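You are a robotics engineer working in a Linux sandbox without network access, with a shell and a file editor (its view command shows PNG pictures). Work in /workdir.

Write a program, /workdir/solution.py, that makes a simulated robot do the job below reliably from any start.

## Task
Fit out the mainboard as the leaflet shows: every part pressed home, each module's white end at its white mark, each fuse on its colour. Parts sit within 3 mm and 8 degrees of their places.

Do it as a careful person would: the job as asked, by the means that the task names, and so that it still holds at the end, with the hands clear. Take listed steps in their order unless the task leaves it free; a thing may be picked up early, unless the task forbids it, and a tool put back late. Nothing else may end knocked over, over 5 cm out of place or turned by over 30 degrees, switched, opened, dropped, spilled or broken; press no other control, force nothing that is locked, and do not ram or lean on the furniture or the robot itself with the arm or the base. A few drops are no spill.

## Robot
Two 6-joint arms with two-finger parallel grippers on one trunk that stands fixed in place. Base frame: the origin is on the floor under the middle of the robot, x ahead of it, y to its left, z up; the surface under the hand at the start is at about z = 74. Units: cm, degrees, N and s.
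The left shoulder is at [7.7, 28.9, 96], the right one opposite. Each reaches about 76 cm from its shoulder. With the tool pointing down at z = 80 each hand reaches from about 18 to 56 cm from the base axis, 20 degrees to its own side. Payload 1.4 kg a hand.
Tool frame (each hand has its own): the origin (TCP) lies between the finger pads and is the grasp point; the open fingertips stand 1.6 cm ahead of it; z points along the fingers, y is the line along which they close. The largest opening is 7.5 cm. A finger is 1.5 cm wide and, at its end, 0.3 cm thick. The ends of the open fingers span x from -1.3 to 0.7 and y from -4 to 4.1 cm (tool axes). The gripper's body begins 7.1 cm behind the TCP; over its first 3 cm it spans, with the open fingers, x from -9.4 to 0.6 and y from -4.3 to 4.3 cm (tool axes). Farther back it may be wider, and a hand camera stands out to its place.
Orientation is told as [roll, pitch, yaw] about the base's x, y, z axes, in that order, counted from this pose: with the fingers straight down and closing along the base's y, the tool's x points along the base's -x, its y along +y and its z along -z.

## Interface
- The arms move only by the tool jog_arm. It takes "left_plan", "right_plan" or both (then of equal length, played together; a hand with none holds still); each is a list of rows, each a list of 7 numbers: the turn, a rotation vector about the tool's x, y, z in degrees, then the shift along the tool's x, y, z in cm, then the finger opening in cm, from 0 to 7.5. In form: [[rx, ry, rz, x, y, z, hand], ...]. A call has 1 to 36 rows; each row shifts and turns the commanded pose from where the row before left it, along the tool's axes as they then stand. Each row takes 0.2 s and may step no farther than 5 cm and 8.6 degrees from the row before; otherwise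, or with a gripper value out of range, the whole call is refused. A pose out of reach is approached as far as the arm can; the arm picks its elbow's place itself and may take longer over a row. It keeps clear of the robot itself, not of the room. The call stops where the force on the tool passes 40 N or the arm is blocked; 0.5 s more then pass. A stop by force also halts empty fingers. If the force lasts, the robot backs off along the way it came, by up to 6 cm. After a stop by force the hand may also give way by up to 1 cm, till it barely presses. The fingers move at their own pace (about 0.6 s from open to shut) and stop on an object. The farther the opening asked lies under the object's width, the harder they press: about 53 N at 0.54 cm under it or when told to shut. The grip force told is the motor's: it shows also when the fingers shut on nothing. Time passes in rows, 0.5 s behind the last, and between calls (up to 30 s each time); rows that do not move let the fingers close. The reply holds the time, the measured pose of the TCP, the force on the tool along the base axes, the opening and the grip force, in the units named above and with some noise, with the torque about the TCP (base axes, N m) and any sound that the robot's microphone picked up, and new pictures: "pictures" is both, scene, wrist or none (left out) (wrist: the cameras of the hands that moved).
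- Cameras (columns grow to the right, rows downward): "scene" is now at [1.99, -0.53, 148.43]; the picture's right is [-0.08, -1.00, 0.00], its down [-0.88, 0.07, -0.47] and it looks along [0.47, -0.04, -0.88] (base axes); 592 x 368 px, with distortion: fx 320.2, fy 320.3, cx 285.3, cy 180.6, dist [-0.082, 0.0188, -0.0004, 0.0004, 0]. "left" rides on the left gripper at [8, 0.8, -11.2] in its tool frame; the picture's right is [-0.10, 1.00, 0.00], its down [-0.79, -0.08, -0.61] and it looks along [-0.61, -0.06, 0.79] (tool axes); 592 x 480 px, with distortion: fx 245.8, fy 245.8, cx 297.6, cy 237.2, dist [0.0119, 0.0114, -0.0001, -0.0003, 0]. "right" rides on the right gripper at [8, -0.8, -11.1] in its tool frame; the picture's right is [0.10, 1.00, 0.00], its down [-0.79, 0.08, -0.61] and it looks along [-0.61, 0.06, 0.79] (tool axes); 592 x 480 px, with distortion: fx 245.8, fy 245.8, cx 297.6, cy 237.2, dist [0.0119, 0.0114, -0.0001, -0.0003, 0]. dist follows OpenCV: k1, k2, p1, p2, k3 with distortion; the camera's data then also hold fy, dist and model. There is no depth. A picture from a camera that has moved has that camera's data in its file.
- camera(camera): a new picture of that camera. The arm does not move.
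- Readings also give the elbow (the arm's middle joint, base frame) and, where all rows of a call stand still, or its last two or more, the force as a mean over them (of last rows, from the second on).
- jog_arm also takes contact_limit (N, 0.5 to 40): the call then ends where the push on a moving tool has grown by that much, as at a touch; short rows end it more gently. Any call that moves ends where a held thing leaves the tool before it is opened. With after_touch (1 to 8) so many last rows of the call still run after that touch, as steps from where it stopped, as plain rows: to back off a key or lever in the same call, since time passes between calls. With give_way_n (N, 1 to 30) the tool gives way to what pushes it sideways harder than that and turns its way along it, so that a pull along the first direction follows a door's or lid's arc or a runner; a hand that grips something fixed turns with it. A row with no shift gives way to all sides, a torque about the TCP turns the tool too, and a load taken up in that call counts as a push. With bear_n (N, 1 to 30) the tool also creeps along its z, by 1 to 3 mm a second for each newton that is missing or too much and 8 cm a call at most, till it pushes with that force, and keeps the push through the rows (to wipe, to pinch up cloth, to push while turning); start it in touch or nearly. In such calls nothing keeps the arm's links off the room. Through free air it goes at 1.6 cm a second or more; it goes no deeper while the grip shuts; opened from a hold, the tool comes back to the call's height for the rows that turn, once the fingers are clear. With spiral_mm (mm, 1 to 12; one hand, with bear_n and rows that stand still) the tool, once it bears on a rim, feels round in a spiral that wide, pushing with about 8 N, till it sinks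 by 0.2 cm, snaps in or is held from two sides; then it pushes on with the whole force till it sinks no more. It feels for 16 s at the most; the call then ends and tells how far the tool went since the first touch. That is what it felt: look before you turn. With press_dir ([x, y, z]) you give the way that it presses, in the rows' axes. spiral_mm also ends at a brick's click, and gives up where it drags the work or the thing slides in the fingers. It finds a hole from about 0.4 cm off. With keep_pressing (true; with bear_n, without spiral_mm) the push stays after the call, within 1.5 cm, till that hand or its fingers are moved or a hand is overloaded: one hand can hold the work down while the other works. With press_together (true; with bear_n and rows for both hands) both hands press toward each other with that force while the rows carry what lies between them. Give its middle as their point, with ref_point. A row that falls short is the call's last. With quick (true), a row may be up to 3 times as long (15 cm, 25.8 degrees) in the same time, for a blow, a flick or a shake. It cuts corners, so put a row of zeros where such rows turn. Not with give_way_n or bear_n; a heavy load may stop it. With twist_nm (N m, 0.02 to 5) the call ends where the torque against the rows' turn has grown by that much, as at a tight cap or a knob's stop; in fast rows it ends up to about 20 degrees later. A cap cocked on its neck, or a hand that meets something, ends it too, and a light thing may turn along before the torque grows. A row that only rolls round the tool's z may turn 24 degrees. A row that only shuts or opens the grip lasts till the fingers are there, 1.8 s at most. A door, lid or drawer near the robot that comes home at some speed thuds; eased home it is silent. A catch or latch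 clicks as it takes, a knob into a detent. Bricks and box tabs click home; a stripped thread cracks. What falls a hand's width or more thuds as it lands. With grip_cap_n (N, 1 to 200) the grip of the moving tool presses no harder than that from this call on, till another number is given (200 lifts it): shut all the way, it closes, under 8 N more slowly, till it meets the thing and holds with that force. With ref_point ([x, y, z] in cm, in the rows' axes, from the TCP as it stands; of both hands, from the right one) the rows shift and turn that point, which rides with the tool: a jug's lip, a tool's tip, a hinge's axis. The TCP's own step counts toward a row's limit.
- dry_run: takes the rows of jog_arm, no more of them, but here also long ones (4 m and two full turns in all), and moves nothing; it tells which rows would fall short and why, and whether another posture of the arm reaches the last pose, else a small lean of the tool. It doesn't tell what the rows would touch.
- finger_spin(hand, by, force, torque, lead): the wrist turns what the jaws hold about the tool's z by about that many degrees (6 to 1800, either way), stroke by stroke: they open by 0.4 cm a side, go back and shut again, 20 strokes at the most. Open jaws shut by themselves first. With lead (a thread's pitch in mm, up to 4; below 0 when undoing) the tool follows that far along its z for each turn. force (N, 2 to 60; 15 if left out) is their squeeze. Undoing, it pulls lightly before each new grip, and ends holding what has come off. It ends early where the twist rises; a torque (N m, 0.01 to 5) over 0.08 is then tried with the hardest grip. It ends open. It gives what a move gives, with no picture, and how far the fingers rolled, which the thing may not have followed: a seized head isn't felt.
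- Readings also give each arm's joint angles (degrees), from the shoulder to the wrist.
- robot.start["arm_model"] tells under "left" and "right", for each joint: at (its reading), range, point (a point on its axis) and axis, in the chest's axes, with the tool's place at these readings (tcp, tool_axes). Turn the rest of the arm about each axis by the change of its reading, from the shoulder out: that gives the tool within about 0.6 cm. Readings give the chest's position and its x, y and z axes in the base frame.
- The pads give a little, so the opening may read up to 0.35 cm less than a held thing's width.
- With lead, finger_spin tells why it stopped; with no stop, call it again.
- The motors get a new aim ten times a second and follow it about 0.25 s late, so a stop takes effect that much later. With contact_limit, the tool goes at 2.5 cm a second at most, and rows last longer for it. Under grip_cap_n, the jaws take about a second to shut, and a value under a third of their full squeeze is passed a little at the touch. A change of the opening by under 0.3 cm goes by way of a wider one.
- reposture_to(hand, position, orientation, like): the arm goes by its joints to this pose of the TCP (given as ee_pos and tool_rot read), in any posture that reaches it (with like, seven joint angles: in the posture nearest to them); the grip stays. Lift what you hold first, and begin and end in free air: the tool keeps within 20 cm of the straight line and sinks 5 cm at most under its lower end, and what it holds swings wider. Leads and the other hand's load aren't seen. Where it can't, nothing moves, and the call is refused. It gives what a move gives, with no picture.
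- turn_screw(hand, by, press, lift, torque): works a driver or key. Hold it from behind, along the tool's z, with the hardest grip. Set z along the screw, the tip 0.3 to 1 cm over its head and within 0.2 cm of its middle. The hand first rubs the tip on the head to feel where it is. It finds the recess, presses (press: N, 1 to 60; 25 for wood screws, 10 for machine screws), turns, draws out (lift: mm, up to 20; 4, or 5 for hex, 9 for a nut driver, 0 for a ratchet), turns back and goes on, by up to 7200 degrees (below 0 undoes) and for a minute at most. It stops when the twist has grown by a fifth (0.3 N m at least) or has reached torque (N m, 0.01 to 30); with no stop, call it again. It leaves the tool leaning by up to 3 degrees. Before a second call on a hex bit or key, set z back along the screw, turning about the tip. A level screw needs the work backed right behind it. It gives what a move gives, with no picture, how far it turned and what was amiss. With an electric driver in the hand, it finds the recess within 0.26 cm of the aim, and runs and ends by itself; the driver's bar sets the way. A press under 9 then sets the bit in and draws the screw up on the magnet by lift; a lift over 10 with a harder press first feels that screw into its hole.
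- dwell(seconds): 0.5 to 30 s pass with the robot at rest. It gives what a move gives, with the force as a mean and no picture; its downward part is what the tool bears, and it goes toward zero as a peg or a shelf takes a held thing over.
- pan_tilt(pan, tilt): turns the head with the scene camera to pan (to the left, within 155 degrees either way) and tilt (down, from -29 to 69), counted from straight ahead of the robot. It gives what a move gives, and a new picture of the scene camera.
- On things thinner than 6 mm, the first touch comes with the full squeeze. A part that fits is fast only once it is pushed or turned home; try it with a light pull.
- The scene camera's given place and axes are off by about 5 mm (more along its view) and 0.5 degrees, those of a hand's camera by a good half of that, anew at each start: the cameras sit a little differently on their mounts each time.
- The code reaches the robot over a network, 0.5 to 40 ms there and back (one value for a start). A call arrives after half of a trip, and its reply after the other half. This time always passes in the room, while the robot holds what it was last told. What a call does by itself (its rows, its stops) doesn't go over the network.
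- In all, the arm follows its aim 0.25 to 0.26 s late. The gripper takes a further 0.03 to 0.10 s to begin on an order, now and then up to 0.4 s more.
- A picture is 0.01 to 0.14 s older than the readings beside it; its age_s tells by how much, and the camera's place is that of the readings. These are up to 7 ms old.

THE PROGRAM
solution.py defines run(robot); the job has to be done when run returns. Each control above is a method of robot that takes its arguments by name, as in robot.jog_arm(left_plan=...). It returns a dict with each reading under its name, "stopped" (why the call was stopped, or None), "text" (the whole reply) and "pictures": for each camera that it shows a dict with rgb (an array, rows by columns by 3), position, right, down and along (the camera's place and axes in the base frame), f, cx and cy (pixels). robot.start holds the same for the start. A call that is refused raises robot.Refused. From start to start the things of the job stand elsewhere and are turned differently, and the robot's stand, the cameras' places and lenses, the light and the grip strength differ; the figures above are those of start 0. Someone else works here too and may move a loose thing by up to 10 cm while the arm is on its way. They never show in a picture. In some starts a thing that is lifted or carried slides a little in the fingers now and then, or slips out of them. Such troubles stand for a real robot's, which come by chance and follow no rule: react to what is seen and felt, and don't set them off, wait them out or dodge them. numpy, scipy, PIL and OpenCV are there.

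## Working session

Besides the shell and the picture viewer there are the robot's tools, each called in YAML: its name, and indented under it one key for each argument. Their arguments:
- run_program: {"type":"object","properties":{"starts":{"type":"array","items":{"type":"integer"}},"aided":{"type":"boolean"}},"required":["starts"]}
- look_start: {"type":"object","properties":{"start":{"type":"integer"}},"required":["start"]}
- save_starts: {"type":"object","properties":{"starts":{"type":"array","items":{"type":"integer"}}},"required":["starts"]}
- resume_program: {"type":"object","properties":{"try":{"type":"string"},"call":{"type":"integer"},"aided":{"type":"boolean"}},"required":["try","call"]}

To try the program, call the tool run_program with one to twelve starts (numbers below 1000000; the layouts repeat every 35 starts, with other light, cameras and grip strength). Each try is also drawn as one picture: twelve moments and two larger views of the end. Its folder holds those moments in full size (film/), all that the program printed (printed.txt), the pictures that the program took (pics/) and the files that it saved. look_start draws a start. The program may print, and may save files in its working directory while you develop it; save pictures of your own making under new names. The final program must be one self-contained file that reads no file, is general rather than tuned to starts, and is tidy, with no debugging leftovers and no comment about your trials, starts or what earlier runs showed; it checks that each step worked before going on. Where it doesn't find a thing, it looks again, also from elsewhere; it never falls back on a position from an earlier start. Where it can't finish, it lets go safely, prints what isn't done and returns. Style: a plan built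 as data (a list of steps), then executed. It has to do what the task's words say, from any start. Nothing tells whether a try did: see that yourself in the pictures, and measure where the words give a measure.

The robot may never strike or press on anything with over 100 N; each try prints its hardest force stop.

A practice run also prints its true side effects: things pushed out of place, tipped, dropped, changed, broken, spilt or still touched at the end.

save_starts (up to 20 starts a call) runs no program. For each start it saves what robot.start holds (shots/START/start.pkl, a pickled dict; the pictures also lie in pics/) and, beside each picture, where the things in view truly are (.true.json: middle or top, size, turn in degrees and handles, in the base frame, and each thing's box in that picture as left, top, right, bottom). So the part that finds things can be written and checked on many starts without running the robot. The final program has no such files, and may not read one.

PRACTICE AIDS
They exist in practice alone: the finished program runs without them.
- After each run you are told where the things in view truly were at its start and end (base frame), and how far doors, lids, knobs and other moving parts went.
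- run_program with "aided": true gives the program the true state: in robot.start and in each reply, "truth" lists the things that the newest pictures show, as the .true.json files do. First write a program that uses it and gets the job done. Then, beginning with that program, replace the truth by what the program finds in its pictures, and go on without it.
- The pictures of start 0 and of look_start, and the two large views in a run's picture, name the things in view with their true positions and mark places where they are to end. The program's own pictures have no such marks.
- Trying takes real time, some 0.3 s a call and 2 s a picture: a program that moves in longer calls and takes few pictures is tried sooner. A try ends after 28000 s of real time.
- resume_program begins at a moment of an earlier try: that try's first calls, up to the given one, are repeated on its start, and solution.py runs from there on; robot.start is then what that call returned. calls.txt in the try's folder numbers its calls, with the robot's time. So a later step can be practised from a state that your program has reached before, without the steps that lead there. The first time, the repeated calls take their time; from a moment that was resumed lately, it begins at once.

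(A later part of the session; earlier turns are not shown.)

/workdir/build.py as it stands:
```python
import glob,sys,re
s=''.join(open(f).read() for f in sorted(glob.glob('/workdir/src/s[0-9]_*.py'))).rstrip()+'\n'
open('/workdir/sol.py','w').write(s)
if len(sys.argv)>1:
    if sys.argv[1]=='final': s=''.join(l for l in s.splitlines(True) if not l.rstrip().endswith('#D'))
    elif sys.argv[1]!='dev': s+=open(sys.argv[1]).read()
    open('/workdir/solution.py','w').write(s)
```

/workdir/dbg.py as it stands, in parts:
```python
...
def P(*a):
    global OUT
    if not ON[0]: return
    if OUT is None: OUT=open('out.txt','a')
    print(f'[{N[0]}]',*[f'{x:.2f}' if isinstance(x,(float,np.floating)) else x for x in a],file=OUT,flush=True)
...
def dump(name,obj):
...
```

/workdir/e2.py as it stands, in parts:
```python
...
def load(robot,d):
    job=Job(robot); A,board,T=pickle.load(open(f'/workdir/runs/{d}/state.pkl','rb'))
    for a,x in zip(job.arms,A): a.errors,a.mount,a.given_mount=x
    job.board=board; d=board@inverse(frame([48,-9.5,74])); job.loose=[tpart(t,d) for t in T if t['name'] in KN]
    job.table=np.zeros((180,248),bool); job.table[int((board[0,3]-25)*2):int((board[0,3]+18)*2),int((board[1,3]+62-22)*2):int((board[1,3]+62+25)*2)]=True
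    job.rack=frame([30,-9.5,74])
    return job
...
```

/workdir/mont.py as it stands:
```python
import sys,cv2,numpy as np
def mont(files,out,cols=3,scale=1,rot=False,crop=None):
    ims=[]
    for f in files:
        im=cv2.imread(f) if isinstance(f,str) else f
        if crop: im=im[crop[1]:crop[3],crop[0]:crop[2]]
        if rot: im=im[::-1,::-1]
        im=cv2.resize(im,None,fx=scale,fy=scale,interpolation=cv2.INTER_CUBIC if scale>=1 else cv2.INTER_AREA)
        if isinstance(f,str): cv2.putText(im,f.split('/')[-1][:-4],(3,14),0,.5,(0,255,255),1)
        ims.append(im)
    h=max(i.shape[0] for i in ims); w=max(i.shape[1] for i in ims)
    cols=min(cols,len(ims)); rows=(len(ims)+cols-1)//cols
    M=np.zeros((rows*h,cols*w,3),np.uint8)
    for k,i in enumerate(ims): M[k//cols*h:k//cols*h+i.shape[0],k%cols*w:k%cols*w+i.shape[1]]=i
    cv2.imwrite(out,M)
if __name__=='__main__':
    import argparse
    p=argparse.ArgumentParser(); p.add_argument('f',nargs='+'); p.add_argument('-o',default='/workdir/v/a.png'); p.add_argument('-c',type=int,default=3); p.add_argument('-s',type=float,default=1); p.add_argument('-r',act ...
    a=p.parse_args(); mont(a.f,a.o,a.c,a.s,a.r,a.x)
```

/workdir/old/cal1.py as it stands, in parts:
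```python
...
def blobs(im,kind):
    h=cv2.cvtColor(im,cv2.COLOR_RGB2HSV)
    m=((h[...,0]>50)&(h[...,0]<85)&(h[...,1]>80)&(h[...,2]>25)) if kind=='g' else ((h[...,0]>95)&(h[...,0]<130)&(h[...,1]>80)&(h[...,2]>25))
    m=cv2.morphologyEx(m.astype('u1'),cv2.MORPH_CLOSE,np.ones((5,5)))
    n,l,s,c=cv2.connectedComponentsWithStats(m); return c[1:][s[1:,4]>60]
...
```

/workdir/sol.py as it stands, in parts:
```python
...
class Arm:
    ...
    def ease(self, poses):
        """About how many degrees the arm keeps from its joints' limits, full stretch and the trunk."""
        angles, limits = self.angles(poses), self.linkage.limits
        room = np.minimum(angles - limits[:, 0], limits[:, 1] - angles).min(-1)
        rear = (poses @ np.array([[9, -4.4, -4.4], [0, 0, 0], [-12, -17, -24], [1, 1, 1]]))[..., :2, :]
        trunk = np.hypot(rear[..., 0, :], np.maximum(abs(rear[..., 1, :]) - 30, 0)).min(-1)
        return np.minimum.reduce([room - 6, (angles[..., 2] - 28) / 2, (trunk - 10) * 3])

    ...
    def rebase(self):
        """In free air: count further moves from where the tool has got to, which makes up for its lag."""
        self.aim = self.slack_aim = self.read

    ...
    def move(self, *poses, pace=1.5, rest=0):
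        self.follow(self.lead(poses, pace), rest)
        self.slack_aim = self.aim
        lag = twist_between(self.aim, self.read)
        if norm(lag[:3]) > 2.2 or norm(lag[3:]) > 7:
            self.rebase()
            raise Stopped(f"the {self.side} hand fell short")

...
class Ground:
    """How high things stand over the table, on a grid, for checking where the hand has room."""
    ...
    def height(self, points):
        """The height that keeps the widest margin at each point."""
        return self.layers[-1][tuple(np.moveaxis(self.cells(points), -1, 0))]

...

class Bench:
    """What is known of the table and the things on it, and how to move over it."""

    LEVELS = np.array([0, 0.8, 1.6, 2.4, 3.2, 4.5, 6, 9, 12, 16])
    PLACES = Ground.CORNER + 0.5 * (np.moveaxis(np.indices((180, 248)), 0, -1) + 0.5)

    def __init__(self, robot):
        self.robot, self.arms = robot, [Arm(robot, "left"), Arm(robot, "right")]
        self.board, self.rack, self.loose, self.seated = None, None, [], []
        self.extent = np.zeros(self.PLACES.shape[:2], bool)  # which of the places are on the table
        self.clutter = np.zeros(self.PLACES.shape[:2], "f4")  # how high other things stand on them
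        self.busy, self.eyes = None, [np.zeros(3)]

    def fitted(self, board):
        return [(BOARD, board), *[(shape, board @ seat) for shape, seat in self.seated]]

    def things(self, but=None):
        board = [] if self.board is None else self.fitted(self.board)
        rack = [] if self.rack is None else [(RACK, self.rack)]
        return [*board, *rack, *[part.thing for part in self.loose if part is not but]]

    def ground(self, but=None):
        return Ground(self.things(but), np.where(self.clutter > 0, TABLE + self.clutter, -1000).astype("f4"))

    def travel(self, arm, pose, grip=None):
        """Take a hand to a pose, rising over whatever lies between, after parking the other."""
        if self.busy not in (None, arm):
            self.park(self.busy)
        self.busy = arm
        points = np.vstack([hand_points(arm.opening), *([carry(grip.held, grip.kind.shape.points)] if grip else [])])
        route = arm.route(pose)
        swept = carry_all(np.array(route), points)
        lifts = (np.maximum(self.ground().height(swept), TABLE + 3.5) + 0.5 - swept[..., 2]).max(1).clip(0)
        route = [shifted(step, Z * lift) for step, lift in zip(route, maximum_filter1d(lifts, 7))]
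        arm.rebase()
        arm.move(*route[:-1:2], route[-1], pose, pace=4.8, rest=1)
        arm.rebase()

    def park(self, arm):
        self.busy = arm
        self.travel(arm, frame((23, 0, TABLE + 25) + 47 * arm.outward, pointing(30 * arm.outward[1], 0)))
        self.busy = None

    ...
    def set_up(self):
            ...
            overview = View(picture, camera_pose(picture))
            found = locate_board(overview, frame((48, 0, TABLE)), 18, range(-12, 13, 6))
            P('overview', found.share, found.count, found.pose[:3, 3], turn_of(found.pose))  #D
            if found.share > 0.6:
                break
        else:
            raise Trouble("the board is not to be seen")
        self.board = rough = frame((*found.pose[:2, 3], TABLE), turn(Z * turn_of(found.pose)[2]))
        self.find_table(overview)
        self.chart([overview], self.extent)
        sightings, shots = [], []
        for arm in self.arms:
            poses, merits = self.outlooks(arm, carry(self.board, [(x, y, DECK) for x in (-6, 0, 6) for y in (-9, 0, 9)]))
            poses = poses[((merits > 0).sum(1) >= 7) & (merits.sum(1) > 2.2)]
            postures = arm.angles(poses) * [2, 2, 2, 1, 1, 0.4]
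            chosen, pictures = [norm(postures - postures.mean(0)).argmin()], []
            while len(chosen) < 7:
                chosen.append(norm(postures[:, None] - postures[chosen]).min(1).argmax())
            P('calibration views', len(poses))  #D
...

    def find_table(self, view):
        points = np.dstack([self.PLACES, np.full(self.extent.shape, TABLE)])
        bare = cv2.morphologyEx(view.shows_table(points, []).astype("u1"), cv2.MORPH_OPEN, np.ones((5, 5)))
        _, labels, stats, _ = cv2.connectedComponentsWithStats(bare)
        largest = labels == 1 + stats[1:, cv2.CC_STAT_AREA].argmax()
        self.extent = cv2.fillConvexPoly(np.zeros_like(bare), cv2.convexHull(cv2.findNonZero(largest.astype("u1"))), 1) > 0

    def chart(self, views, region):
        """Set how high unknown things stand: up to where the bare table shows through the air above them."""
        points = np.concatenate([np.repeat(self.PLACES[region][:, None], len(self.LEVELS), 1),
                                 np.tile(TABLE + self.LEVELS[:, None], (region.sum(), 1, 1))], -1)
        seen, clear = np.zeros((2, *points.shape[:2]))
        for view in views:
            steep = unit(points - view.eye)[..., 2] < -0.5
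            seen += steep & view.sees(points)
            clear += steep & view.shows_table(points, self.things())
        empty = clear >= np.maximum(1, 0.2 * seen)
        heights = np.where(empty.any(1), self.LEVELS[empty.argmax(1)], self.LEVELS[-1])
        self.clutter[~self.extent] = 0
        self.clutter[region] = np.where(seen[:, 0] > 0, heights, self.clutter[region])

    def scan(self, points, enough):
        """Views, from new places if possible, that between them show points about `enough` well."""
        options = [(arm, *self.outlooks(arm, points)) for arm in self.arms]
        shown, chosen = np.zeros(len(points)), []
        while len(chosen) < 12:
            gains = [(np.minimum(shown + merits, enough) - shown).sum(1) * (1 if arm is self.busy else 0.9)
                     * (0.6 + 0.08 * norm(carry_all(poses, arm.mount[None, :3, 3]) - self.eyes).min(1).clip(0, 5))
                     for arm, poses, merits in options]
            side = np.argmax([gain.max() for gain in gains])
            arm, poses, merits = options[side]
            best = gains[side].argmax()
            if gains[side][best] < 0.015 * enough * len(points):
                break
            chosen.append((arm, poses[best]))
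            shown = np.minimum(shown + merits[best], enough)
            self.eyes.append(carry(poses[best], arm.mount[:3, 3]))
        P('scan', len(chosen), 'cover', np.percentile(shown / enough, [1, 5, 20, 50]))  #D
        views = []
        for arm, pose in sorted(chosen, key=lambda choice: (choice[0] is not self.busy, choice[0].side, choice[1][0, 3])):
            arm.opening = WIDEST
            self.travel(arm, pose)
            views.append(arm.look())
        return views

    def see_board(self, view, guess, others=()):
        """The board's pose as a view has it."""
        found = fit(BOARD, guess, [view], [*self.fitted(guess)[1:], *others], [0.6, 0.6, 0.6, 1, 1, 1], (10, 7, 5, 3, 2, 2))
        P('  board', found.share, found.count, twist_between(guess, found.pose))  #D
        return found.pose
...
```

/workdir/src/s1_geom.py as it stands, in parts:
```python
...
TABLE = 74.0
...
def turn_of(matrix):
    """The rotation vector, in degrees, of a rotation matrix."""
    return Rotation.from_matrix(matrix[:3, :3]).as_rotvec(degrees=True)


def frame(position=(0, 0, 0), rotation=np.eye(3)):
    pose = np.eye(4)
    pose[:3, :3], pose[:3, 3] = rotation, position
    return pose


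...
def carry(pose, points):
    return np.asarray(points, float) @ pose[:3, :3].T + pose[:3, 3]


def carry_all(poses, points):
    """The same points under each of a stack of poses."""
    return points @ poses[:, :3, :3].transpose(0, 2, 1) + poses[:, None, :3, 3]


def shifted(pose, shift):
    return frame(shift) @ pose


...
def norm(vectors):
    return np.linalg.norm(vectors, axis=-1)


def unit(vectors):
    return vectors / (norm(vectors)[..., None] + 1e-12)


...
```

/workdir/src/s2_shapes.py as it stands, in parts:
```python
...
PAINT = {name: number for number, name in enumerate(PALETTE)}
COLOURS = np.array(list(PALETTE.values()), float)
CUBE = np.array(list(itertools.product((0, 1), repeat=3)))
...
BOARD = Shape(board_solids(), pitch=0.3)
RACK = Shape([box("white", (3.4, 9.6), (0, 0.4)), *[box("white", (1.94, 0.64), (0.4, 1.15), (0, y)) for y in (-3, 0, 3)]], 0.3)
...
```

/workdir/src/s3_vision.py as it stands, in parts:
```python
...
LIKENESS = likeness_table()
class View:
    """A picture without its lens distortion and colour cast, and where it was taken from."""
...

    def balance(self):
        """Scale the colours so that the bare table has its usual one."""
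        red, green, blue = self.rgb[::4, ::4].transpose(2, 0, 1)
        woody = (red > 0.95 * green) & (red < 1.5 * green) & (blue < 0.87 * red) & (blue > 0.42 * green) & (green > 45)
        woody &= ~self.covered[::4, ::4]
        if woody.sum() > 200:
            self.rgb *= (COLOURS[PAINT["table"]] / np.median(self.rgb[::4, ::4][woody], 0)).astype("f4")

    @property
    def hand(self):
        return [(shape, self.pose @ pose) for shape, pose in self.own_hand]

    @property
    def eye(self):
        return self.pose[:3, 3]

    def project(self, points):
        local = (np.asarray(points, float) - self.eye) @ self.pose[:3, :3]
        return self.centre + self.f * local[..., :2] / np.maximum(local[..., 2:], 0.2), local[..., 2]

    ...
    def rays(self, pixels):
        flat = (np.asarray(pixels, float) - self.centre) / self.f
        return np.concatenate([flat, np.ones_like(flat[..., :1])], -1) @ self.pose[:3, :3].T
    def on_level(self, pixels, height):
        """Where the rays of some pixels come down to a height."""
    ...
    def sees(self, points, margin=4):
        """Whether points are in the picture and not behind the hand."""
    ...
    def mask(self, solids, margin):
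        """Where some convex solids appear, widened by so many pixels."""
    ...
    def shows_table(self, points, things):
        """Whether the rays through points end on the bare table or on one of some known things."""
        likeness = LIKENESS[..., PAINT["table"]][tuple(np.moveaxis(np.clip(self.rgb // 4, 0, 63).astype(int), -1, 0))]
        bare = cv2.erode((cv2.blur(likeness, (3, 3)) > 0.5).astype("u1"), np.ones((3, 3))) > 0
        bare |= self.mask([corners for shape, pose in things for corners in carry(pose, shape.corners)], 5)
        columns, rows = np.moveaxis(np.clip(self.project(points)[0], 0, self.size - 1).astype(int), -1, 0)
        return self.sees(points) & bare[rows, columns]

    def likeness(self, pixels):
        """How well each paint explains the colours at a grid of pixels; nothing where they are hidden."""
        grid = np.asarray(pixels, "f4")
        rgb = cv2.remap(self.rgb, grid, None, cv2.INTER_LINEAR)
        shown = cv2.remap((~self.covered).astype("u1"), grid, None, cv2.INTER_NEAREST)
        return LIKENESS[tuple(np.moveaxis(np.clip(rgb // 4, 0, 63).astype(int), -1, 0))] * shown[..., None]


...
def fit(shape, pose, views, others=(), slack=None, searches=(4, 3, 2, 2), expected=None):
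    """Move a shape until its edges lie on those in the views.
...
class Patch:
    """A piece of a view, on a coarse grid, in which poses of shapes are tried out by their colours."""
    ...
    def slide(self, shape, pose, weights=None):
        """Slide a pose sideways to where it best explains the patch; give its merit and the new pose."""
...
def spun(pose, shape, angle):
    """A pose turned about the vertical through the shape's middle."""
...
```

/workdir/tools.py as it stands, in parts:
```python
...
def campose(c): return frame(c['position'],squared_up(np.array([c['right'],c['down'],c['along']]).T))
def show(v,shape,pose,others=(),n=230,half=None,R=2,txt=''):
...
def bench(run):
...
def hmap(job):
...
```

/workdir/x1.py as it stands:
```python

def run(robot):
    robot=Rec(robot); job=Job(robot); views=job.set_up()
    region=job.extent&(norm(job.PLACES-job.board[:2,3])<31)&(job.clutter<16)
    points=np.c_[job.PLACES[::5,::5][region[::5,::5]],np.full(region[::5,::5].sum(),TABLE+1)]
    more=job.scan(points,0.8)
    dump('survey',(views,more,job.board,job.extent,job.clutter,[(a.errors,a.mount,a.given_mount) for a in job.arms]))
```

View /workdir/v/a.png

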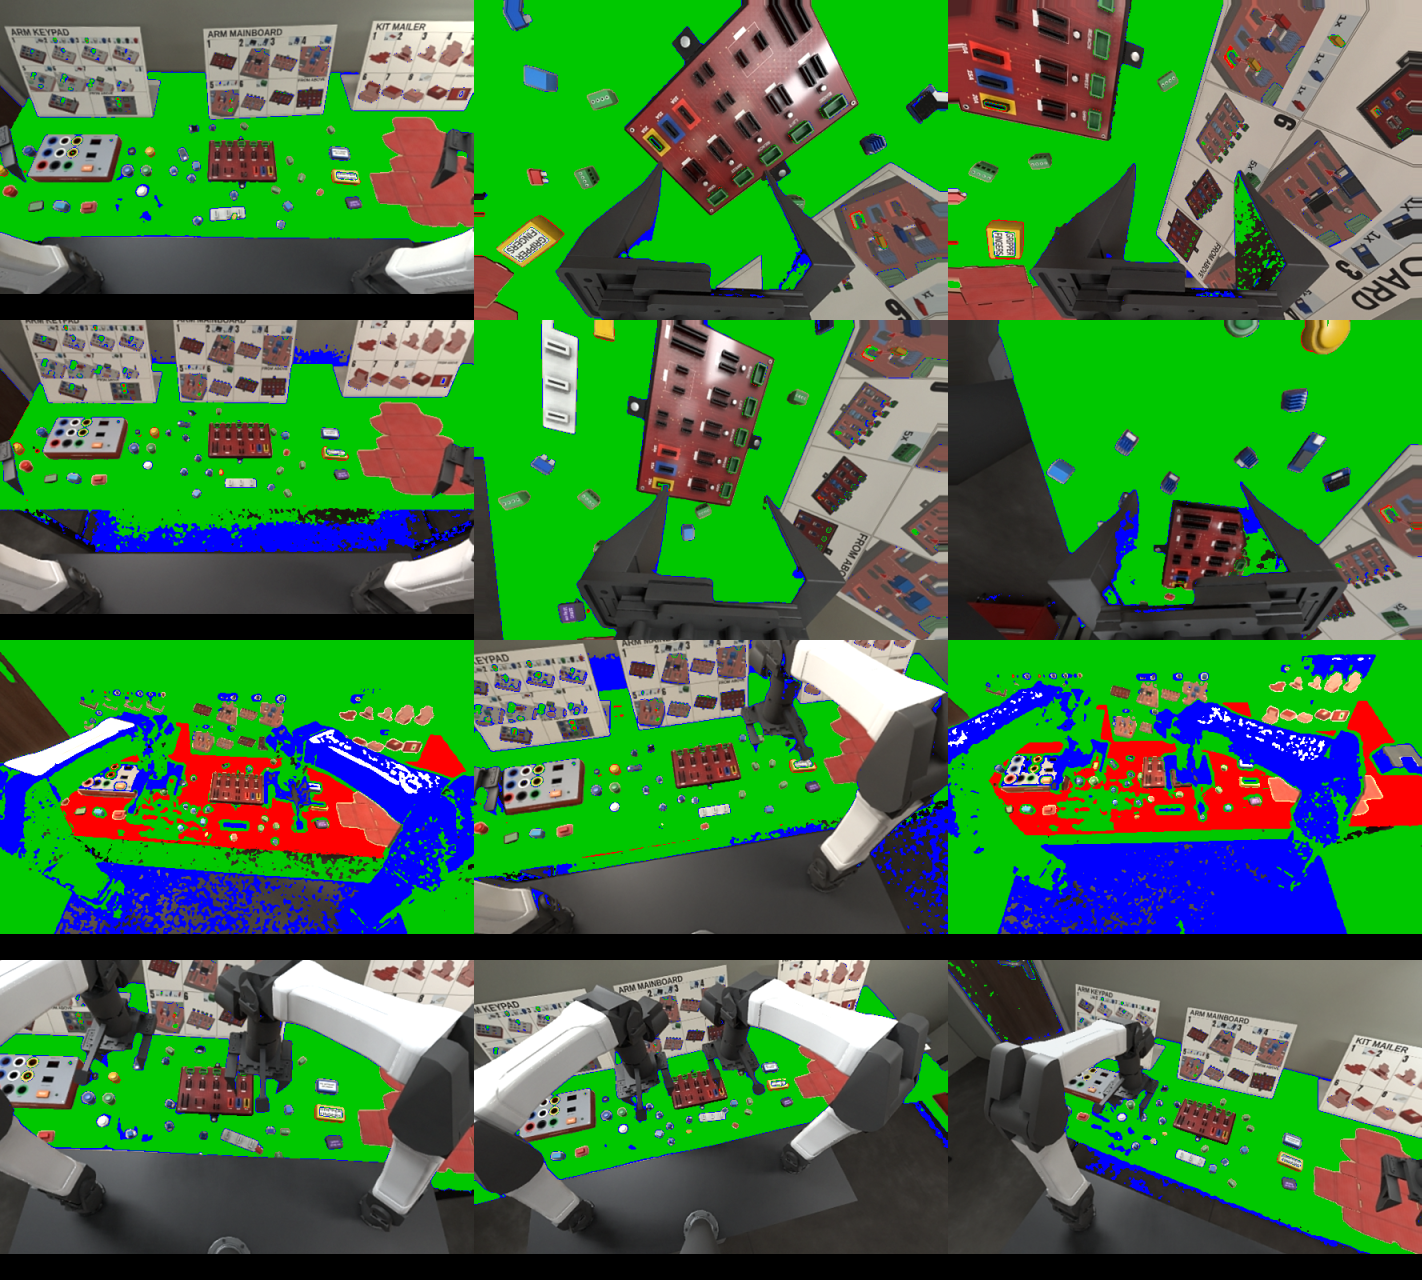

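```bash
cd /workdir; cat > ed.py <<'E'
def sub(f,a,b,n=1):
    f='/workdir/src/'+{'1':'s1_geom','2':'s2_shapes','3':'s3_vision','4':'s4_arm','5':'s5_plan','6':'s6_bench','7':'s7_job'}[str(f)]+'.py'
    s=open(f).read(); assert s.count(a)>=1,(f,a); open(f,'w').write(s.replace(a,b,n))
def swap(f,start,end,new):
    f='/workdir/src/'+{'1':'s1_geom','2':'s2_shapes','3':'s3_vision','4':'s4_arm','5':'s5_plan','6':'s6_bench','7':'s7_job'}[str(f)]+'.py'
    s=open(f).read(); i=s.index(start); j=s.index(end,i+1) if end else len(s); open(f,'w').write(s[:i]+new+s[j:])
E
python3 - <<'E'
from ed import *
swap(3,'    def balance(self):','    @property','''    def balance(self):
        """Scale the colours so that the bare table, the warmest of the wide pale surfaces, has its usual one."""
        pixels = np.moveaxis(np.indices(self.size)[:, ::4, ::4], 0, -1)
        below = (norm(self.on_level(pixels, TABLE)[..., :2] - [45, 0]) < 45).T
        colours = self.rgb[::4, ::4][below & ~self.covered[::4, ::4]]
        red, green, blue = colours.T
        woody = colours[(red > 0.98 * green) & (red < 1.4 * green) & (blue < 0.87 * red) & (blue > 0.48 * green) & (green > 55)]
        if len(woody) > 200:
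            warmth = np.log(woody[:, 0] / woody[:, 2])
            wood = np.median(woody[abs(warmth - np.percentile(warmth, 75)) < 0.08], 0)
            self.rgb *= (COLOURS[PAINT["table"]] / wood).astype("f4")

''')
swap(3,'        likeness = LIKENESS[..., PAINT["table"]]','        bare |=','''        red, green, blue = np.log(cv2.GaussianBlur(self.rgb, (0, 0), 1).clip(0) + 10).transpose(2, 0, 1)
        woody = (abs(red - blue - 0.43) < 0.2) & (abs(red - green - 0.34 * (red - blue)) < 0.06) & (green > np.log(80))
        _, labels, stats, _ = cv2.connectedComponentsWithStats(cv2.morphologyEx(woody.astype("u1"), cv2.MORPH_OPEN, np.ones((3, 3))))
        bare = (labels > 0) & (stats[labels, cv2.CC_STAT_AREA] > 300)
''')
E
python3 build.py; cat >> tools.py <<'E'
def rebal(vs):
    for v in vs: v.balance()
E
python3 - <<'E'
from tools import *
ims=[]
for r in ('023_start12','023_start25'):
    job,views,more=bench(r); rebal(views+more); job.find_table(views[0]); job.clutter*=0; job.chart(views[:1],job.extent); ims.append(hmap(job)); job.chart(views+more,job.extent); ims.append(hmap(job))
mont(ims,'v/a.png',2,.7)
o=[]
for s in range(36):
    st=pickle.load(open(f'shots/{s}/start.pkl','rb'))
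    for h in ('scene','left','right'):
        c=st['pictures'][h]; v=View(c,campose(c)); g=np.median(v.rgb.reshape(-1,3),0)/np.median(c['rgb'].reshape(-1,3),0); o.append(np.log(g[0]/g[2]))
print(np.array(o).reshape(-1,3).T)
E
```

```text
[[-0.02 -0.11 -0.08 -0.13  0.04 -0.01  0.01 -0.07  0.09 -0.03 -0.02 -0.02  0.07  0.07 -0.1  -0.02  0.06 -0.03  0.    0.08  0.2   0.13 -0.   -0.1  -0.   -0.04 -0.04 -0.02 -0.08 -0.09  0.05 -0.1
   0.02 -0.01 -0.01 -0.04]
 [-0.02 -0.17 -0.2  -0.13 -0.07 -0.06 -0.03 -0.1   0.07 -0.09 -0.04 -0.06 -0.    0.12 -0.1  -0.07  0.06 -0.1  -0.01 -0.01  0.11  0.03 -0.07 -0.11  0.04 -0.02  0.02 -0.09 -0.11 -0.15  0.01 -0.05
  -0.13 -0.13 -0.05 -0.07]
 [ 0.04 -0.14 -0.09 -0.13 -0.11 -0.   -0.02 -0.07  0.03 -0.1  -0.13 -0.02 -0.04 -0.05 -0.08 -0.07  0.1  -0.01  0.03  0.11  0.07  0.01 -0.08 -0.21  0.03 -0.02  0.08  0.   -0.09 -0.18  0.03 -0.05
  -0.04  0.01  0.04  0.01]]
```

View /workdir/v/a.png

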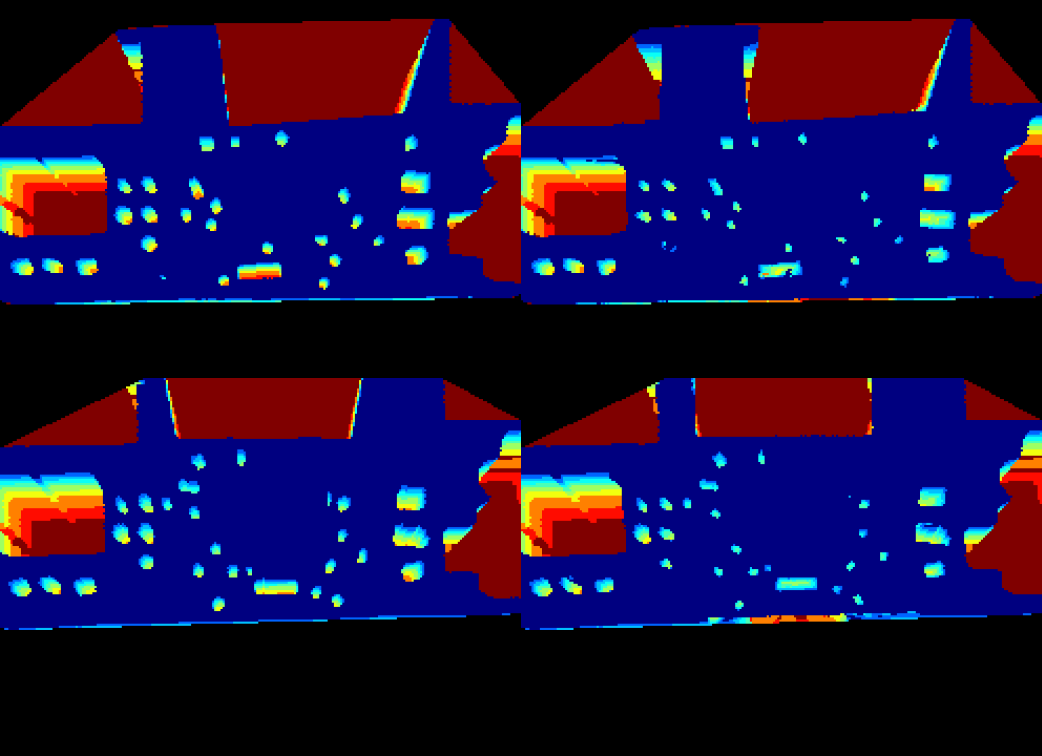

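```bash
cd /workdir; python3 - <<'E'
from ed import *
sub(6,'''    LEVELS = np.array([0, 0.8, 1.6, 2.4, 3.2, 4.5, 6, 9, 12, 16])
''','''    LEVELS, WALL = np.array([0, 0.8, 1.6, 2.4, 3.2, 4.5, 6]), 28.0
''')
swap(6,'    def find_table(self','    def scan(','''    def find_table(self, view):
        """Mark the places on the table, and wall off those where something tall hides its far edge."""
        bare = view.shows_table(columns(self.PLACES, np.arange(0, 60, 2)), [(BOARD, self.board)])
        _, labels, stats, _ = cv2.connectedComponentsWithStats(bare[..., 0].astype("u1"))
        largest = (labels == 1 + stats[1:, cv2.CC_STAT_AREA].argmax()).astype("u1")
        table = cv2.fillConvexPoly(0 * largest, cv2.convexHull(cv2.findNonZero(largest)), 1)
        walled = (~bare.any(-1) & (self.PLACES[..., 0] > self.board[0, 3] + 8)).astype("u1")
        self.clutter = self.WALL * cv2.morphologyEx(walled, cv2.MORPH_OPEN, np.ones((5, 5))).astype("f4")
        self.extent = cv2.erode((table > self.clutter).astype("u1"), np.ones((5, 5))) > 0
        self.chart([view], self.extent)

    def chart(self, views, region):
        """Set how high unknown things stand: up to where the bare table shows through the air above them."""
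        points = columns(self.PLACES[region], self.LEVELS)
        seen, clear = np.zeros((2, *points.shape[:2]))
        for view in views:
            steep = unit(points - view.eye)[..., 2] < -0.5
            seen += steep & view.sees(points)
            clear += steep & view.shows_table(points, self.things())
        empty = (clear >= np.maximum(1, 0.3 * seen)) | (self.LEVELS == self.LEVELS[-1])
        self.clutter[region] = np.where(seen[:, 0] > 0, self.LEVELS[empty.argmax(1)], self.clutter[region])

''')
sub(6,'''        self.find_table(overview)
        self.chart([overview], self.extent)
''','''        self.find_table(overview)
''',2)
sub(6,'''class Bench:''','''def columns(places, heights):
    """The points at some heights over each of some places on the table."""
    return np.insert(places, 2, TABLE, -1)[..., None, :] + np.outer(heights, Z)


class Bench:''')
swap(6,'        route = arm.route(pose)','    def park','''        ground, direct, routes = self.ground(), np.array(arm.route(pose)), []
        bow = np.sin(np.linspace(0, np.pi, len(direct))).clip(0) ** 0.5
        for detour in (0, -7, 7, -14):
            route = np.array([shifted(step, X * detour * share) for step, share in zip(direct, bow)])
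            swept = carry_all(route, points)
            lifts = (np.maximum(ground.height(swept), TABLE + 3.5) + 0.5 - swept[..., 2]).max(1).clip(0)
            route[:, 2, 3] += maximum_filter1d(lifts, 7)
            routes.append((lifts.max() + 0.8 * abs(detour) + max(0, -4 - arm.ease(route).min()), route))
        route = min(routes, key=lambda option: option[0])[1]
        P('  travel', [round(r[0], 1) for r in routes], len(route)) if routes[0][0] > 9 else 0  #D
        arm.rebase()
        arm.move(*route[:-1:2], route[-1], pose, pace=4.8, rest=1)
        arm.rebase()

''')
E
sed -i 's/&(job.clutter<16)//' x1.py; python3 build.py x1.py
```

```text
(no output)
```

run_program:
  starts: [2,4,11,13,20,22]

```text
start 2: the program ran to its end; ended at 133 s after 45 calls; force stops 0; side effects: none; picture: runs/024_start2/film.png
truly, at the start (base frame, cm): processor module middle [54.9, 25.4, 74.7], turned 24.0 degrees; screen module middle [60.1, 23.1, 74.7], turned -166.0 degrees; driver module middle [31.7, 6.9, 75.1], turned -7.0 degrees; driver module middle [30.5, 26.4, 75.1], turned -104.0 degrees; driver module middle [49.3, 24.1, 75.1], turned 56.0 degrees; driver module middle [39.3, 27.7, 75.1], turned -111.0 degrees; driver module middle [41.8, 20.4, 75.1], turned 2.0 degrees; blue relay middle [37.3, -5.3, 75.1], turned 68.0 degrees; blue relay middle [60.8, -11.0, 75.1], turned 120.0 degrees; red fuse middle [27.1, 5.1, 74.2], turned 139.0 degrees; blue fuse middle [26.5, -8.1, 74.2], turned 68.0 degrees; yellow fuse middle [30.7, 18.4, 74.6], turned -109.0 degrees; terminal plug middle [52.9, -6.5, 75.0], turned -29.0 degrees; terminal plug middle [31.9, -2.4, 75.0], turned -103.0 degrees; terminal plug middle [60.2, -0.5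, 75.0], turned -125.0 degrees; terminal plug middle [34.3, -11.6, 75.0], turned -117.0 degrees
truly, at the end (base frame, cm): processor module middle [54.9, 25.4, 74.7], turned 24.0 degrees; screen module middle [60.1, 23.1, 74.7], turned -166.0 degrees; driver module middle [31.7, 6.9, 75.1], turned -7.0 degrees; driver module middle [30.5, 26.4, 75.1], turned -104.0 degrees; driver module middle [49.3, 24.1, 75.1], turned 56.0 degrees; driver module middle [41.8, 20.4, 75.1], turned 2.0 degrees; blue relay middle [37.3, -5.3, 75.1], turned 68.0 degrees; blue relay middle [60.8, -11.0, 75.1], turned 120.0 degrees; red fuse middle [27.1, 5.1, 74.2], turned 139.0 degrees; blue fuse middle [26.5, -8.1, 74.2], turned 68.0 degrees; yellow fuse middle [30.7, 18.4, 74.6], turned -109.0 degrees; terminal plug middle [52.9, -6.5, 75.0], turned -29.0 degrees; terminal plug middle [31.9, -2.4, 75.0], turned -103.0 degrees; terminal plug middle [34.3, -11.6, 75.0], turned -117.0 degrees; terminal plug middle [62.1, 8.8, 75.0], turned -67.0 degrees; fuse stand middle [30.1, 16.6, 74.6], turned -106.0 degrees

start 4: the program ran to its end; ended at 143 s after 47 calls; force stops 0; side effects: none; picture: runs/024_start4/film.png
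truly, at the start (base frame, cm): processor module middle [65.3, 26.5, 74.7], turned 6.0 degrees; screen module middle [66.3, 9.0, 74.7], turned 153.0 degrees; driver module middle [36.7, 2.0, 75.1], turned 113.0 degrees; driver module middle [37.2, 7.9, 75.1], turned -126.0 degrees; driver module middle [41.5, 1.2, 75.1], turned -122.0 degrees; driver module middle [58.1, 12.4, 75.1], turned -49.0 degrees; driver module middle [44.5, 10.6, 75.1], turned -144.0 degrees; blue relay middle [50.1, -25.8, 75.1], turned 91.0 degrees; blue relay middle [48.2, -19.5, 75.1], turned 44.0 degrees; red fuse middle [34.9, -6.2, 74.4], turned -161.0 degrees; blue fuse middle [33.1, 1.4, 74.2], turned 150.0 degrees; yellow fuse middle [32.6, 8.7, 74.2], turned 112.0 degrees; terminal plug middle [62.2, -19.2, 75.0], turned -145.0 degrees; terminal plug middle [38.8, -23.2, 75.0], turned 73.0 degrees; terminal plug middle [38.0, 14.2, 75.0], turned 111.0 degrees; terminal plug middle [53.6, -30.5, 75.0], turned 84.0 degrees
truly, at the end (base frame, cm): processor module middle [65.3, 26.5, 74.7], turned 6.0 degrees; screen module middle [66.3, 9.0, 74.7], turned 153.0 degrees; driver module middle [36.7, 2.0, 75.1], turned 113.0 degrees; driver module middle [37.2, 7.9, 75.1], turned -126.0 degrees; driver module middle [41.5, 1.2, 75.1], turned -122.0 degrees; driver module middle [58.1, 12.4, 75.1], turned -49.0 degrees; driver module middle [44.5, 10.6, 75.1], turned -144.0 degrees; blue relay middle [50.1, -25.8, 75.1], turned 91.0 degrees; blue relay middle [48.2, -19.5, 75.1], turned 44.0 degrees; red fuse middle [34.9, -6.2, 74.4], turned -161.0 degrees; blue fuse middle [33.1, 1.4, 74.2], turned 150.0 degrees; yellow fuse middle [32.6, 8.7, 74.2], turned 112.0 degrees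; terminal plug middle [62.2, -19.2, 75.0], turned -145.0 degrees; terminal plug middle [38.8, -23.2, 75.0], turned 73.0 degrees; terminal plug middle [38.0, 14.2, 75.0], turned 111.0 degrees; terminal plug middle [53.6, -30.5, 75.0], turned 84.0 degrees

start 11: the program ran to its end; ended at 133 s after 47 calls; force stops 0; side effects: none; picture: runs/024_start11/film.png
truly, at the start (base frame, cm): processor module middle [53.1, 21.6, 74.7], turned 22.0 degrees; screen module middle [52.7, 13.4, 74.7], turned -24.0 degrees; driver module middle [28.9, 5.5, 75.1], turned 31.0 degrees; driver module middle [25.3, 14.8, 75.1], turned -87.0 degrees; driver module middle [33.2, 17.0, 75.1], turned 73.0 degrees; driver module middle [42.8, 20.9, 75.1], turned 53.0 degrees; driver module middle [39.8, 9.7, 75.1], turned 97.0 degrees; blue relay middle [22.3, -30.8, 75.1], turned 28.0 degrees; blue relay middle [46.1, -16.7, 75.1], turned 48.0 degrees; red fuse middle [25.7, -14.0, 74.2], turned 112.0 degrees; blue fuse middle [21.3, 1.1, 74.2], turned -124.0 degrees; yellow fuse middle [30.8, -4.4, 75.5], turned -93.0 degrees; terminal plug middle [25.2, -3.6, 75.0], turned -9.0 degrees; terminal plug middle [24.4, -18.0, 75.0], turned 104.0 degrees; terminal plug middle [55.7, 1.1, 75.0], turned 108.0 degrees; terminal plug middle [39.4, -20.2, 75.0], turned 47.0 degrees
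truly, at the end (base frame, cm): processor module middle [53.1, 21.6, 74.7], turned 22.0 degrees; screen module middle [52.7, 13.4, 74.7], turned -24.0 degrees; driver module middle [28.9, 5.5, 75.1], turned 31.0 degrees; driver module middle [25.3, 14.8, 75.1], turned -87.0 degrees; driver module middle [33.2, 17.0, 75.1], turned 73.0 degrees; driver module middle [42.8, 20.9, 75.1], turned 53.0 degrees; driver module middle [39.8, 9.7, 75.1], turned 97.0 degrees; blue relay middle [22.3, -30.8, 75.1], turned 28.0 degrees; blue relay middle [46.1, -16.7, 75.1], turned 48.0 degrees; red fuse middle [25.7, -14.0, 74.2], turned 112.0 degrees; blue fuse middle [21.3, 1.1, 74.2], turned -124.0 degrees; terminal plug middle [25.2, -3.6, 75.0], turned -9.0 degrees; terminal plug middle [24.4, -18.0, 75.0], turned 104.0 degrees; terminal plug middle [55.7, 1.1, 75.0], turned 108.0 degrees; terminal plug middle [39.4, -20.2, 75.0], turned 47.0 degrees; terminal plug middle [56.4, -31.6, 75.0], turned 120.0 degrees

start 13: the program ran to its end; ended at 127 s after 45 calls; force stops 0; side effects: none; picture: runs/024_start13/film.png
truly, at the start (base frame, cm): processor module middle [55.1, 22.5, 74.7], turned 8.0 degrees; screen module middle [65.1, 16.4, 74.7], turned 18.0 degrees; driver module middle [38.6, 11.5, 75.1], turned -147.0 degrees; driver module middle [34.0, 23.8, 75.1], turned 167.0 degrees; driver module middle [41.2, 21.6, 75.1], turned 144.0 degrees; driver module middle [46.1, 24.7, 75.1], turned -47.0 degrees; driver module middle [39.6, 16.8, 75.1], turned -97.0 degrees; blue relay middle [46.6, -16.1, 75.1], turned 138.0 degrees; blue relay middle [32.4, -4.2, 75.1], turned 56.0 degrees; red fuse middle [40.9, -2.2, 74.2],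 turned -12.0 degrees; blue fuse middle [44.1, -8.0, 74.2], turned -46.0 degrees; yellow fuse middle [34.4, 8.2, 75.0], turned -135.0 degrees; terminal plug middle [35.6, 17.8, 75.0], turned -41.0 degrees; terminal plug middle [39.4, -8.4, 75.0], turned -13.0 degrees; terminal plug middle [65.8, -9.8, 75.0], turned -1.0 degrees; terminal plug middle [32.2, -14.4, 75.0], turned -165.0 degrees
truly, at the end (base frame, cm): processor module middle [55.1, 22.5, 74.7], turned 8.0 degrees; screen module middle [65.1, 16.4, 74.7], turned 18.0 degrees; driver module middle [38.6, 11.5, 75.1], turned -147.0 degrees; driver module middle [34.0, 23.8, 75.1], turned 167.0 degrees; driver module middle [41.2, 21.6, 75.1], turned 144.0 degrees; driver module middle [46.1, 24.7, 75.1], turned -47.0 degrees; driver module middle [39.6, 16.8, 75.1], turned -97.0 degrees; blue relay middle [46.6, -16.1, 75.1], turned 138.0 degrees; blue relay middle [32.4, -4.2, 75.1], turned 56.0 degrees; red fuse middle [40.9, -2.2, 74.2], turned -12.0 degrees; blue fuse middle [44.1, -8.0, 74.2], turned -46.0 degrees; yellow fuse middle [34.4, 8.2, 75.0], turned -135.0 degrees; terminal plug middle [35.6, 17.8, 75.0], turned -41.0 degrees; terminal plug middle [39.4, -8.4, 75.0], turned -13.0 degrees; terminal plug middle [65.8, -9.8, 75.0], turned -1.0 degrees; terminal plug middle [32.2, -14.4, 75.0], turned -165.0 degrees

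start 20: the program ran to its end; ended at 139 s after 47 calls; force stops 0; side effects: none; picture: runs/024_start20/film.png
truly, at the start (base frame, cm): processor module middle [54.1, 25.7, 74.7], turned -176.0 degrees; screen module middle [54.1, 17.6, 74.7], turned 27.0 degrees; driver module middle [40.5, 20.6, 75.1], turned 32.0 degrees; driver module middle [40.6, 31.6, 75.1], turned -6.0 degrees; driver module middle [44.3, 25.8, 75.1], turned 97.0 degrees; driver module middle [58.2, 30.1, 75.1], turned 66.0 degrees; driver module middle [39.4, 24.9, 75.1], turned 26.0 degrees; blue relay middle [50.5, -13.8, 75.1], turned 164.0 degrees; blue relay middle [55.0, -14.2, 75.1], turned 115.0 degrees; red fuse middle [34.3, 20.1, 74.6], turned -114.0 degrees; blue fuse middle [31.1, 5.6, 74.2], turned -136.0 degrees; yellow fuse middle [26.5, 9.3, 74.2], turned -77.0 degrees; terminal plug middle [36.3, -2.7, 75.0], turned 39.0 degrees; terminal plug middle [43.9, -7.2, 75.0], turned 137.0 degrees; terminal plug middle [39.5, -19.3, 75.0], turned 30.0 degrees; terminal plug middle [30.6, -1.1, 75.0], turned -86.0 degrees
truly, at the end (base frame, cm): processor module middle [54.1, 25.7, 74.7], turned -176.0 degrees; screen module middle [54.1, 17.6, 74.7], turned 27.0 degrees; driver module middle [40.5, 20.6, 75.1], turned 32.0 degrees; driver module middle [40.6, 31.6, 75.1], turned -6.0 degrees; driver module middle [44.3, 25.8, 75.1], turned 97.0 degrees; driver module middle [58.2, 30.1, 75.1], turned 66.0 degrees; driver module middle [39.4, 24.9, 75.1], turned 26.0 degrees; blue relay middle [50.5, -13.8, 75.1], turned 164.0 degrees; blue relay middle [55.0, -14.2, 75.1], turned 115.0 degrees; red fuse middle [34.3, 20.1, 74.6], turned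 -114.0 degrees; blue fuse middle [31.1, 5.6, 74.2], turned -136.0 degrees; yellow fuse middle [26.5, 9.3, 74.2], turned -77.0 degrees; terminal plug middle [36.3, -2.7, 75.0], turned 39.0 degrees; terminal plug middle [43.9, -7.2, 75.0], turned 137.0 degrees; terminal plug middle [39.5, -19.3, 75.0], turned 30.0 degrees; terminal plug middle [30.6, -1.1, 75.0], turned -86.0 degrees

start 22: the program ran to its end; ended at 131 s after 45 calls; force stops 0; side effects: none; picture: runs/024_start22/film.png
truly, at the start (base frame, cm): processor module middle [46.2, 29.9, 74.7], turned -87.0 degrees; screen module middle [52.4, 11.3, 74.7], turned -96.0 degrees; driver module middle [24.0, 7.9, 75.1], turned 84.0 degrees; driver module middle [23.5, 27.6, 75.1], turned 23.0 degrees; driver module middle [32.7, 18.2, 75.1], turned -15.0 degrees; driver module middle [26.0, 17.6, 75.1], turned -71.0 degrees; driver module middle [46.9, 21.4, 75.1], turned 173.0 degrees; blue relay middle [39.9, -12.9, 75.1], turned 176.0 degrees; blue relay middle [32.4, -15.3, 75.1], turned -168.0 degrees; red fuse middle [21.1, -7.2, 74.4], turned 89.0 degrees; blue fuse middle [26.7, -10.3, 74.2], turned -178.0 degrees; yellow fuse middle [18.6, 7.9, 74.2], turned -106.0 degrees; terminal plug middle [19.0, -12.2, 75.0], turned -166.0 degrees; terminal plug middle [48.8, -20.2, 75.0], turned -48.0 degrees; terminal plug middle [25.9, -14.0, 75.0], turned 88.0 degrees; terminal plug middle [46.2, -13.4, 75.0], turned -107.0 degrees
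truly, at the end (base frame, cm): processor module middle [46.2, 29.9, 74.7], turned -87.0 degrees; screen module middle [52.4, 11.3, 74.7], turned -96.0 degrees; driver module middle [24.0, 7.9, 75.1], turned 84.0 degrees; driver module middle [23.5, 27.6, 75.1], turned 23.0 degrees; driver module middle [32.7, 18.2, 75.1], turned -15.0 degrees; driver module middle [26.0, 17.6, 75.1], turned -71.0 degrees; driver module middle [46.9, 21.4, 75.1], turned 173.0 degrees; blue relay middle [39.9, -12.9, 75.1], turned 176.0 degrees; blue relay middle [32.4, -15.3, 75.1], turned -168.0 degrees; red fuse middle [21.1, -7.2, 74.4], turned 89.0 degrees; blue fuse middle [26.7, -10.3, 74.2], turned -178.0 degrees; yellow fuse middle [18.6, 7.9, 74.2], turned -106.0 degrees; terminal plug middle [19.0, -12.2, 75.0], turned -166.0 degrees; terminal plug middle [48.8, -20.2, 75.0], turned -48.0 degrees; terminal plug middle [25.9, -14.0, 75.0], turned 88.0 degrees; terminal plug middle [46.2, -13.4, 75.0], turned -107.0 degrees
```

```bash
cd /workdir; ls -l --time-style=full-iso runs/024_start*/log.txt runs/024_start*/solution.py | cut -c42-52,68-; grep -h "scan\|travel\|calibrated" runs/024_*/out.txt | cut -c1-200
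```

```text
 22:29:39.3runs/024_start11/log.txt
 22:27:28.4runs/024_start11/solution.py
 22:29:50.9runs/024_start13/log.txt
 22:27:48.4runs/024_start13/solution.py
 22:29:50.4runs/024_start2/log.txt
 22:27:28.3runs/024_start2/solution.py
 22:29:50.5runs/024_start20/log.txt
 22:27:29.0runs/024_start20/solution.py
 22:29:46.8runs/024_start22/log.txt
 22:27:28.1runs/024_start22/solution.py
 22:29:59.5runs/024_start4/log.txt
 22:27:48.6runs/024_start4/solution.py
[32] calibrated [42.91 -4.3  73.96] [0.   0.   0.58] [-1.15  0.75 -0.35  1.76 -0.61  0.43  0.84] [-0.01  0.38 -0.43  0.09  0.09 -0.27  0.81]
[32] scan 7 cover [0.78 1.   1.   1.  ]
[32] calibrated [52.85  5.97 73.92] [0.   0.   0.49] [-0.74  0.08 -0.15  1.51  0.66  0.18  0.62] [ 0.11  0.08  0.05 -0.04  0.16  1.88  0.43]
[32] scan 6 cover [0.55 0.78 1.   1.  ]
[32] calibrated [48.08  6.46 73.88] [0.   0.   1.23] [-1.36 -0.01  0.24  0.77  0.74 -2.44  0.61] [ 0.83  0.36 -0.57 -1.53 -0.24 -0.15  0.77]
[32] scan 6 cover [0.63 0.86 1.   1.  ]
[32] calibrated [47.2   4.96 74.07] [ 0.    0.   -0.02] [-0.68  0.32 -0.32  2.52 -1.73  1.89  0.61] [-0.79  0.82 -0.68  3.01 -0.49 -7.2   0.85]
[32] scan 7 cover [0.51 0.89 1.   1.  ]
[32] calibrated [38.15  5.5  73.94] [ 0.    0.   -1.02] [ 1.08  0.17 -0.37 -1.2   2.21 -3.84  0.61] [-1.7   0.89 -0.5   2.17 -1.05  3.7   0.84]
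[32] scan 6 cover [0.65 0.85 1.   1.  ]
[32] calibrated [52.82 -4.36 73.75] [ 0.    0.   -0.08] [0.6  0.38 0.   0.49 3.14 0.99 0.77] [ 0.43 -0.06  0.53  0.03  1.41  2.56  0.56]
[32] scan 7 cover [0.55 0.97 1.   1.  ]
```

```bash
cd /workdir
python3 - <<'E'
from ed import *
sub(6,'''    def see_board(self''','''    def find_rack(self, views):
        """Fit the fuse stand to the best of the white patches of about its size."""
        best = 0.45
        for view in views:
            for spot, area in view.blobs(["white"], self.fitted(self.board), TABLE + 0.5):
                if 14 < area < 55 and self.within(spot) and norm(spot - view.eye) < 36:
                    pose = frame((*spot[:2], TABLE))
                    patch = Patch(view, spot + (CUBE - 0.5) * [11, 11, 1], 1.5, cells=70)
                    pose = max((patch.slide(RACK, spun(pose, RACK, angle)) for angle in range(0, 180, 5)), key=lambda m: m[0])[1]
                    found = fit(RACK, pose, [view], (), [0.6, 0.6, 0.15, 0.5, 0.5, 5], (5, 3, 2, 2))
                    P('rack', area, found.share, found.count, found.pose[:3, 3], turn_of(found.pose)); LAST.setdefault('racks', []).append((view, found))  #D
                    if found.share * min(1, found.count / 100) > best:
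                        best, self.rack = found.share * min(1, found.count / 100), found.pose

    def within(self, spot):
        return self.extent[tuple(((spot[:2] - Ground.CORNER) // 0.5).clip(0, np.array(self.extent.shape) - 1).astype(int))]

    def see_board(self''')
sub(3,'''    def likeness(self, pixels):''','''    def blobs(self, paints, things, height):
        """The middle, at a height, and the area of each patch of some paints that no known thing accounts for."""
        likeness = LIKENESS[tuple(np.moveaxis(np.clip(self.rgb // 4, 0, 63).astype(int), -1, 0))]
        plain = likeness[..., PAINT["table"]]
        for paint in {paint for shape, _ in things for paint in shape.paints}:
            solids = [corners for shape, pose in things for corners in carry(pose, shape.corners[shape.paints == paint])]
            plain = np.maximum(plain, self.mask(solids, 3) * likeness[..., paint] * 1.3)
        odd = likeness[..., [PAINT[paint] for paint in paints]].max(-1) > np.maximum(0.4, plain)
        odd = cv2.morphologyEx((odd & ~self.covered).astype("u1"), cv2.MORPH_OPEN, np.ones((2, 2)))
        _, _, stats, middles = cv2.connectedComponentsWithStats(cv2.morphologyEx(odd, cv2.MORPH_CLOSE, np.ones((7, 7))))
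        spots = self.on_level(middles[1:], height)
        return zip(spots, stats[1:, cv2.CC_STAT_AREA] * (self.project(spots)[1] / self.f) ** 2 / norm(self.rays(middles[1:])))

    def likeness(self, pixels):''')
E
python3 build.py; cat > y1.py <<'E'
from tools import *
import dbg,glob
ims=[];ALL=[]
for r in sorted(glob.glob('runs/02[34]_*')):
    job,views,more=bench(r[5:]); rebal(views+more); dbg.LAST['racks']=[]; t=time.time(); job.find_rack(views[1:]+more)
    R=sorted(dbg.LAST['racks'],key=lambda x:-x[1].count); print(r,time.time()-t,[(round(f.share,2),int(f.count)) for v,f in R]); ALL+=[(v,f.pose) for v,f in R[:3]]
    ims+=[show(v,RACK,f.pose,n=380,half=RACK.radius*1.1*v.f/v.project(f.pose[:3,3])[1]) for v,f in R[:1]]
mont(ims,'v/a.png',4); pickle.dump(ALL,open('/tmp/racks.pkl','wb'))
E
python3 y1.py 2>&1 | sed 's/np.float64//g' | cut -c1-250
```

```text
runs/023_start12 1.6891822814941406 [((0.67), 62), ((0.62), 55), ((0.62), 55), ((0.86), 48), ((1.0), 48), ((0.61), 46), ((0.52), 46), ((0.52), 45), ((0.42), 37), ((0.41), 36), ((0.39), 34), ((0.31), 27), ((0.43), 22), ((0.23), 20)]
runs/023_start25 2.094400644302368 [((0.62), 55), ((0.61), 53), ((0.61), 53), ((0.61), 53), ((0.57), 50), ((0.77), 47), ((0.57), 46), ((0.69), 43), ((0.66), 40), ((0.42), 37), ((0.41), 36), ((0.53), 33), ((0.54), 33), ((0.65), 33), ((0.5), 27), ((0.3
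runs/024_start11 2.159282684326172 [((0.73), 64), ((0.66), 58), ((0.65), 57), ((0.59), 51), ((0.51), 44), ((0.5), 44), ((0.61), 34), ((0.43), 32), ((0.4), 29), ((0.39), 28), ((0.39), 27), ((0.53), 26), ((0.34), 24), ((0.38), 21)]
runs/024_start13 2.133368968963623 [((0.71), 62), ((0.6), 53), ((0.63), 52), ((0.57), 50), ((0.54), 47), ((0.51), 45), ((0.51), 44), ((0.49), 43), ((0.58), 42), ((0.43), 38), ((0.69), 38), ((0.58), 35), ((0.34), 30), ((0.22), 17)]
runs/024_start2 1.779550552368164 [((0.89), 71), ((0.6), 52), ((0.61), 43), ((0.47), 34), ((0.36), 32), ((0.42), 31), ((0.27), 23), ((0.27), 19), ((0.2), 9)]
runs/024_start20 1.4214062690734863 [((0.85), 74), ((0.71), 62), ((0.6), 53), ((0.6), 53), ((0.55), 47), ((0.51), 44), ((0.51), 44), ((0.49), 43), ((0.44), 27), ((0.33), 25)]
runs/024_start22 1.643094539642334 [((0.7), 60), ((0.61), 54), ((0.6), 53), ((0.59), 52), ((0.59), 51), ((0.56), 48), ((0.53), 47), ((0.8), 43), ((0.91), 43), ((0.49), 42), ((0.51), 38), ((0.6), 37), ((0.4), 35), ((0.59), 32)]
runs/024_start4 1.570133924484253 [((0.69), 61), ((0.62), 55), ((0.6), 53), ((0.6), 52), ((1.0), 51), ((0.98), 48), ((0.44), 38), ((0.4), 35), ((0.66), 35), ((0.34), 30), ((0.33), 28), ((0.46), 21)]
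```

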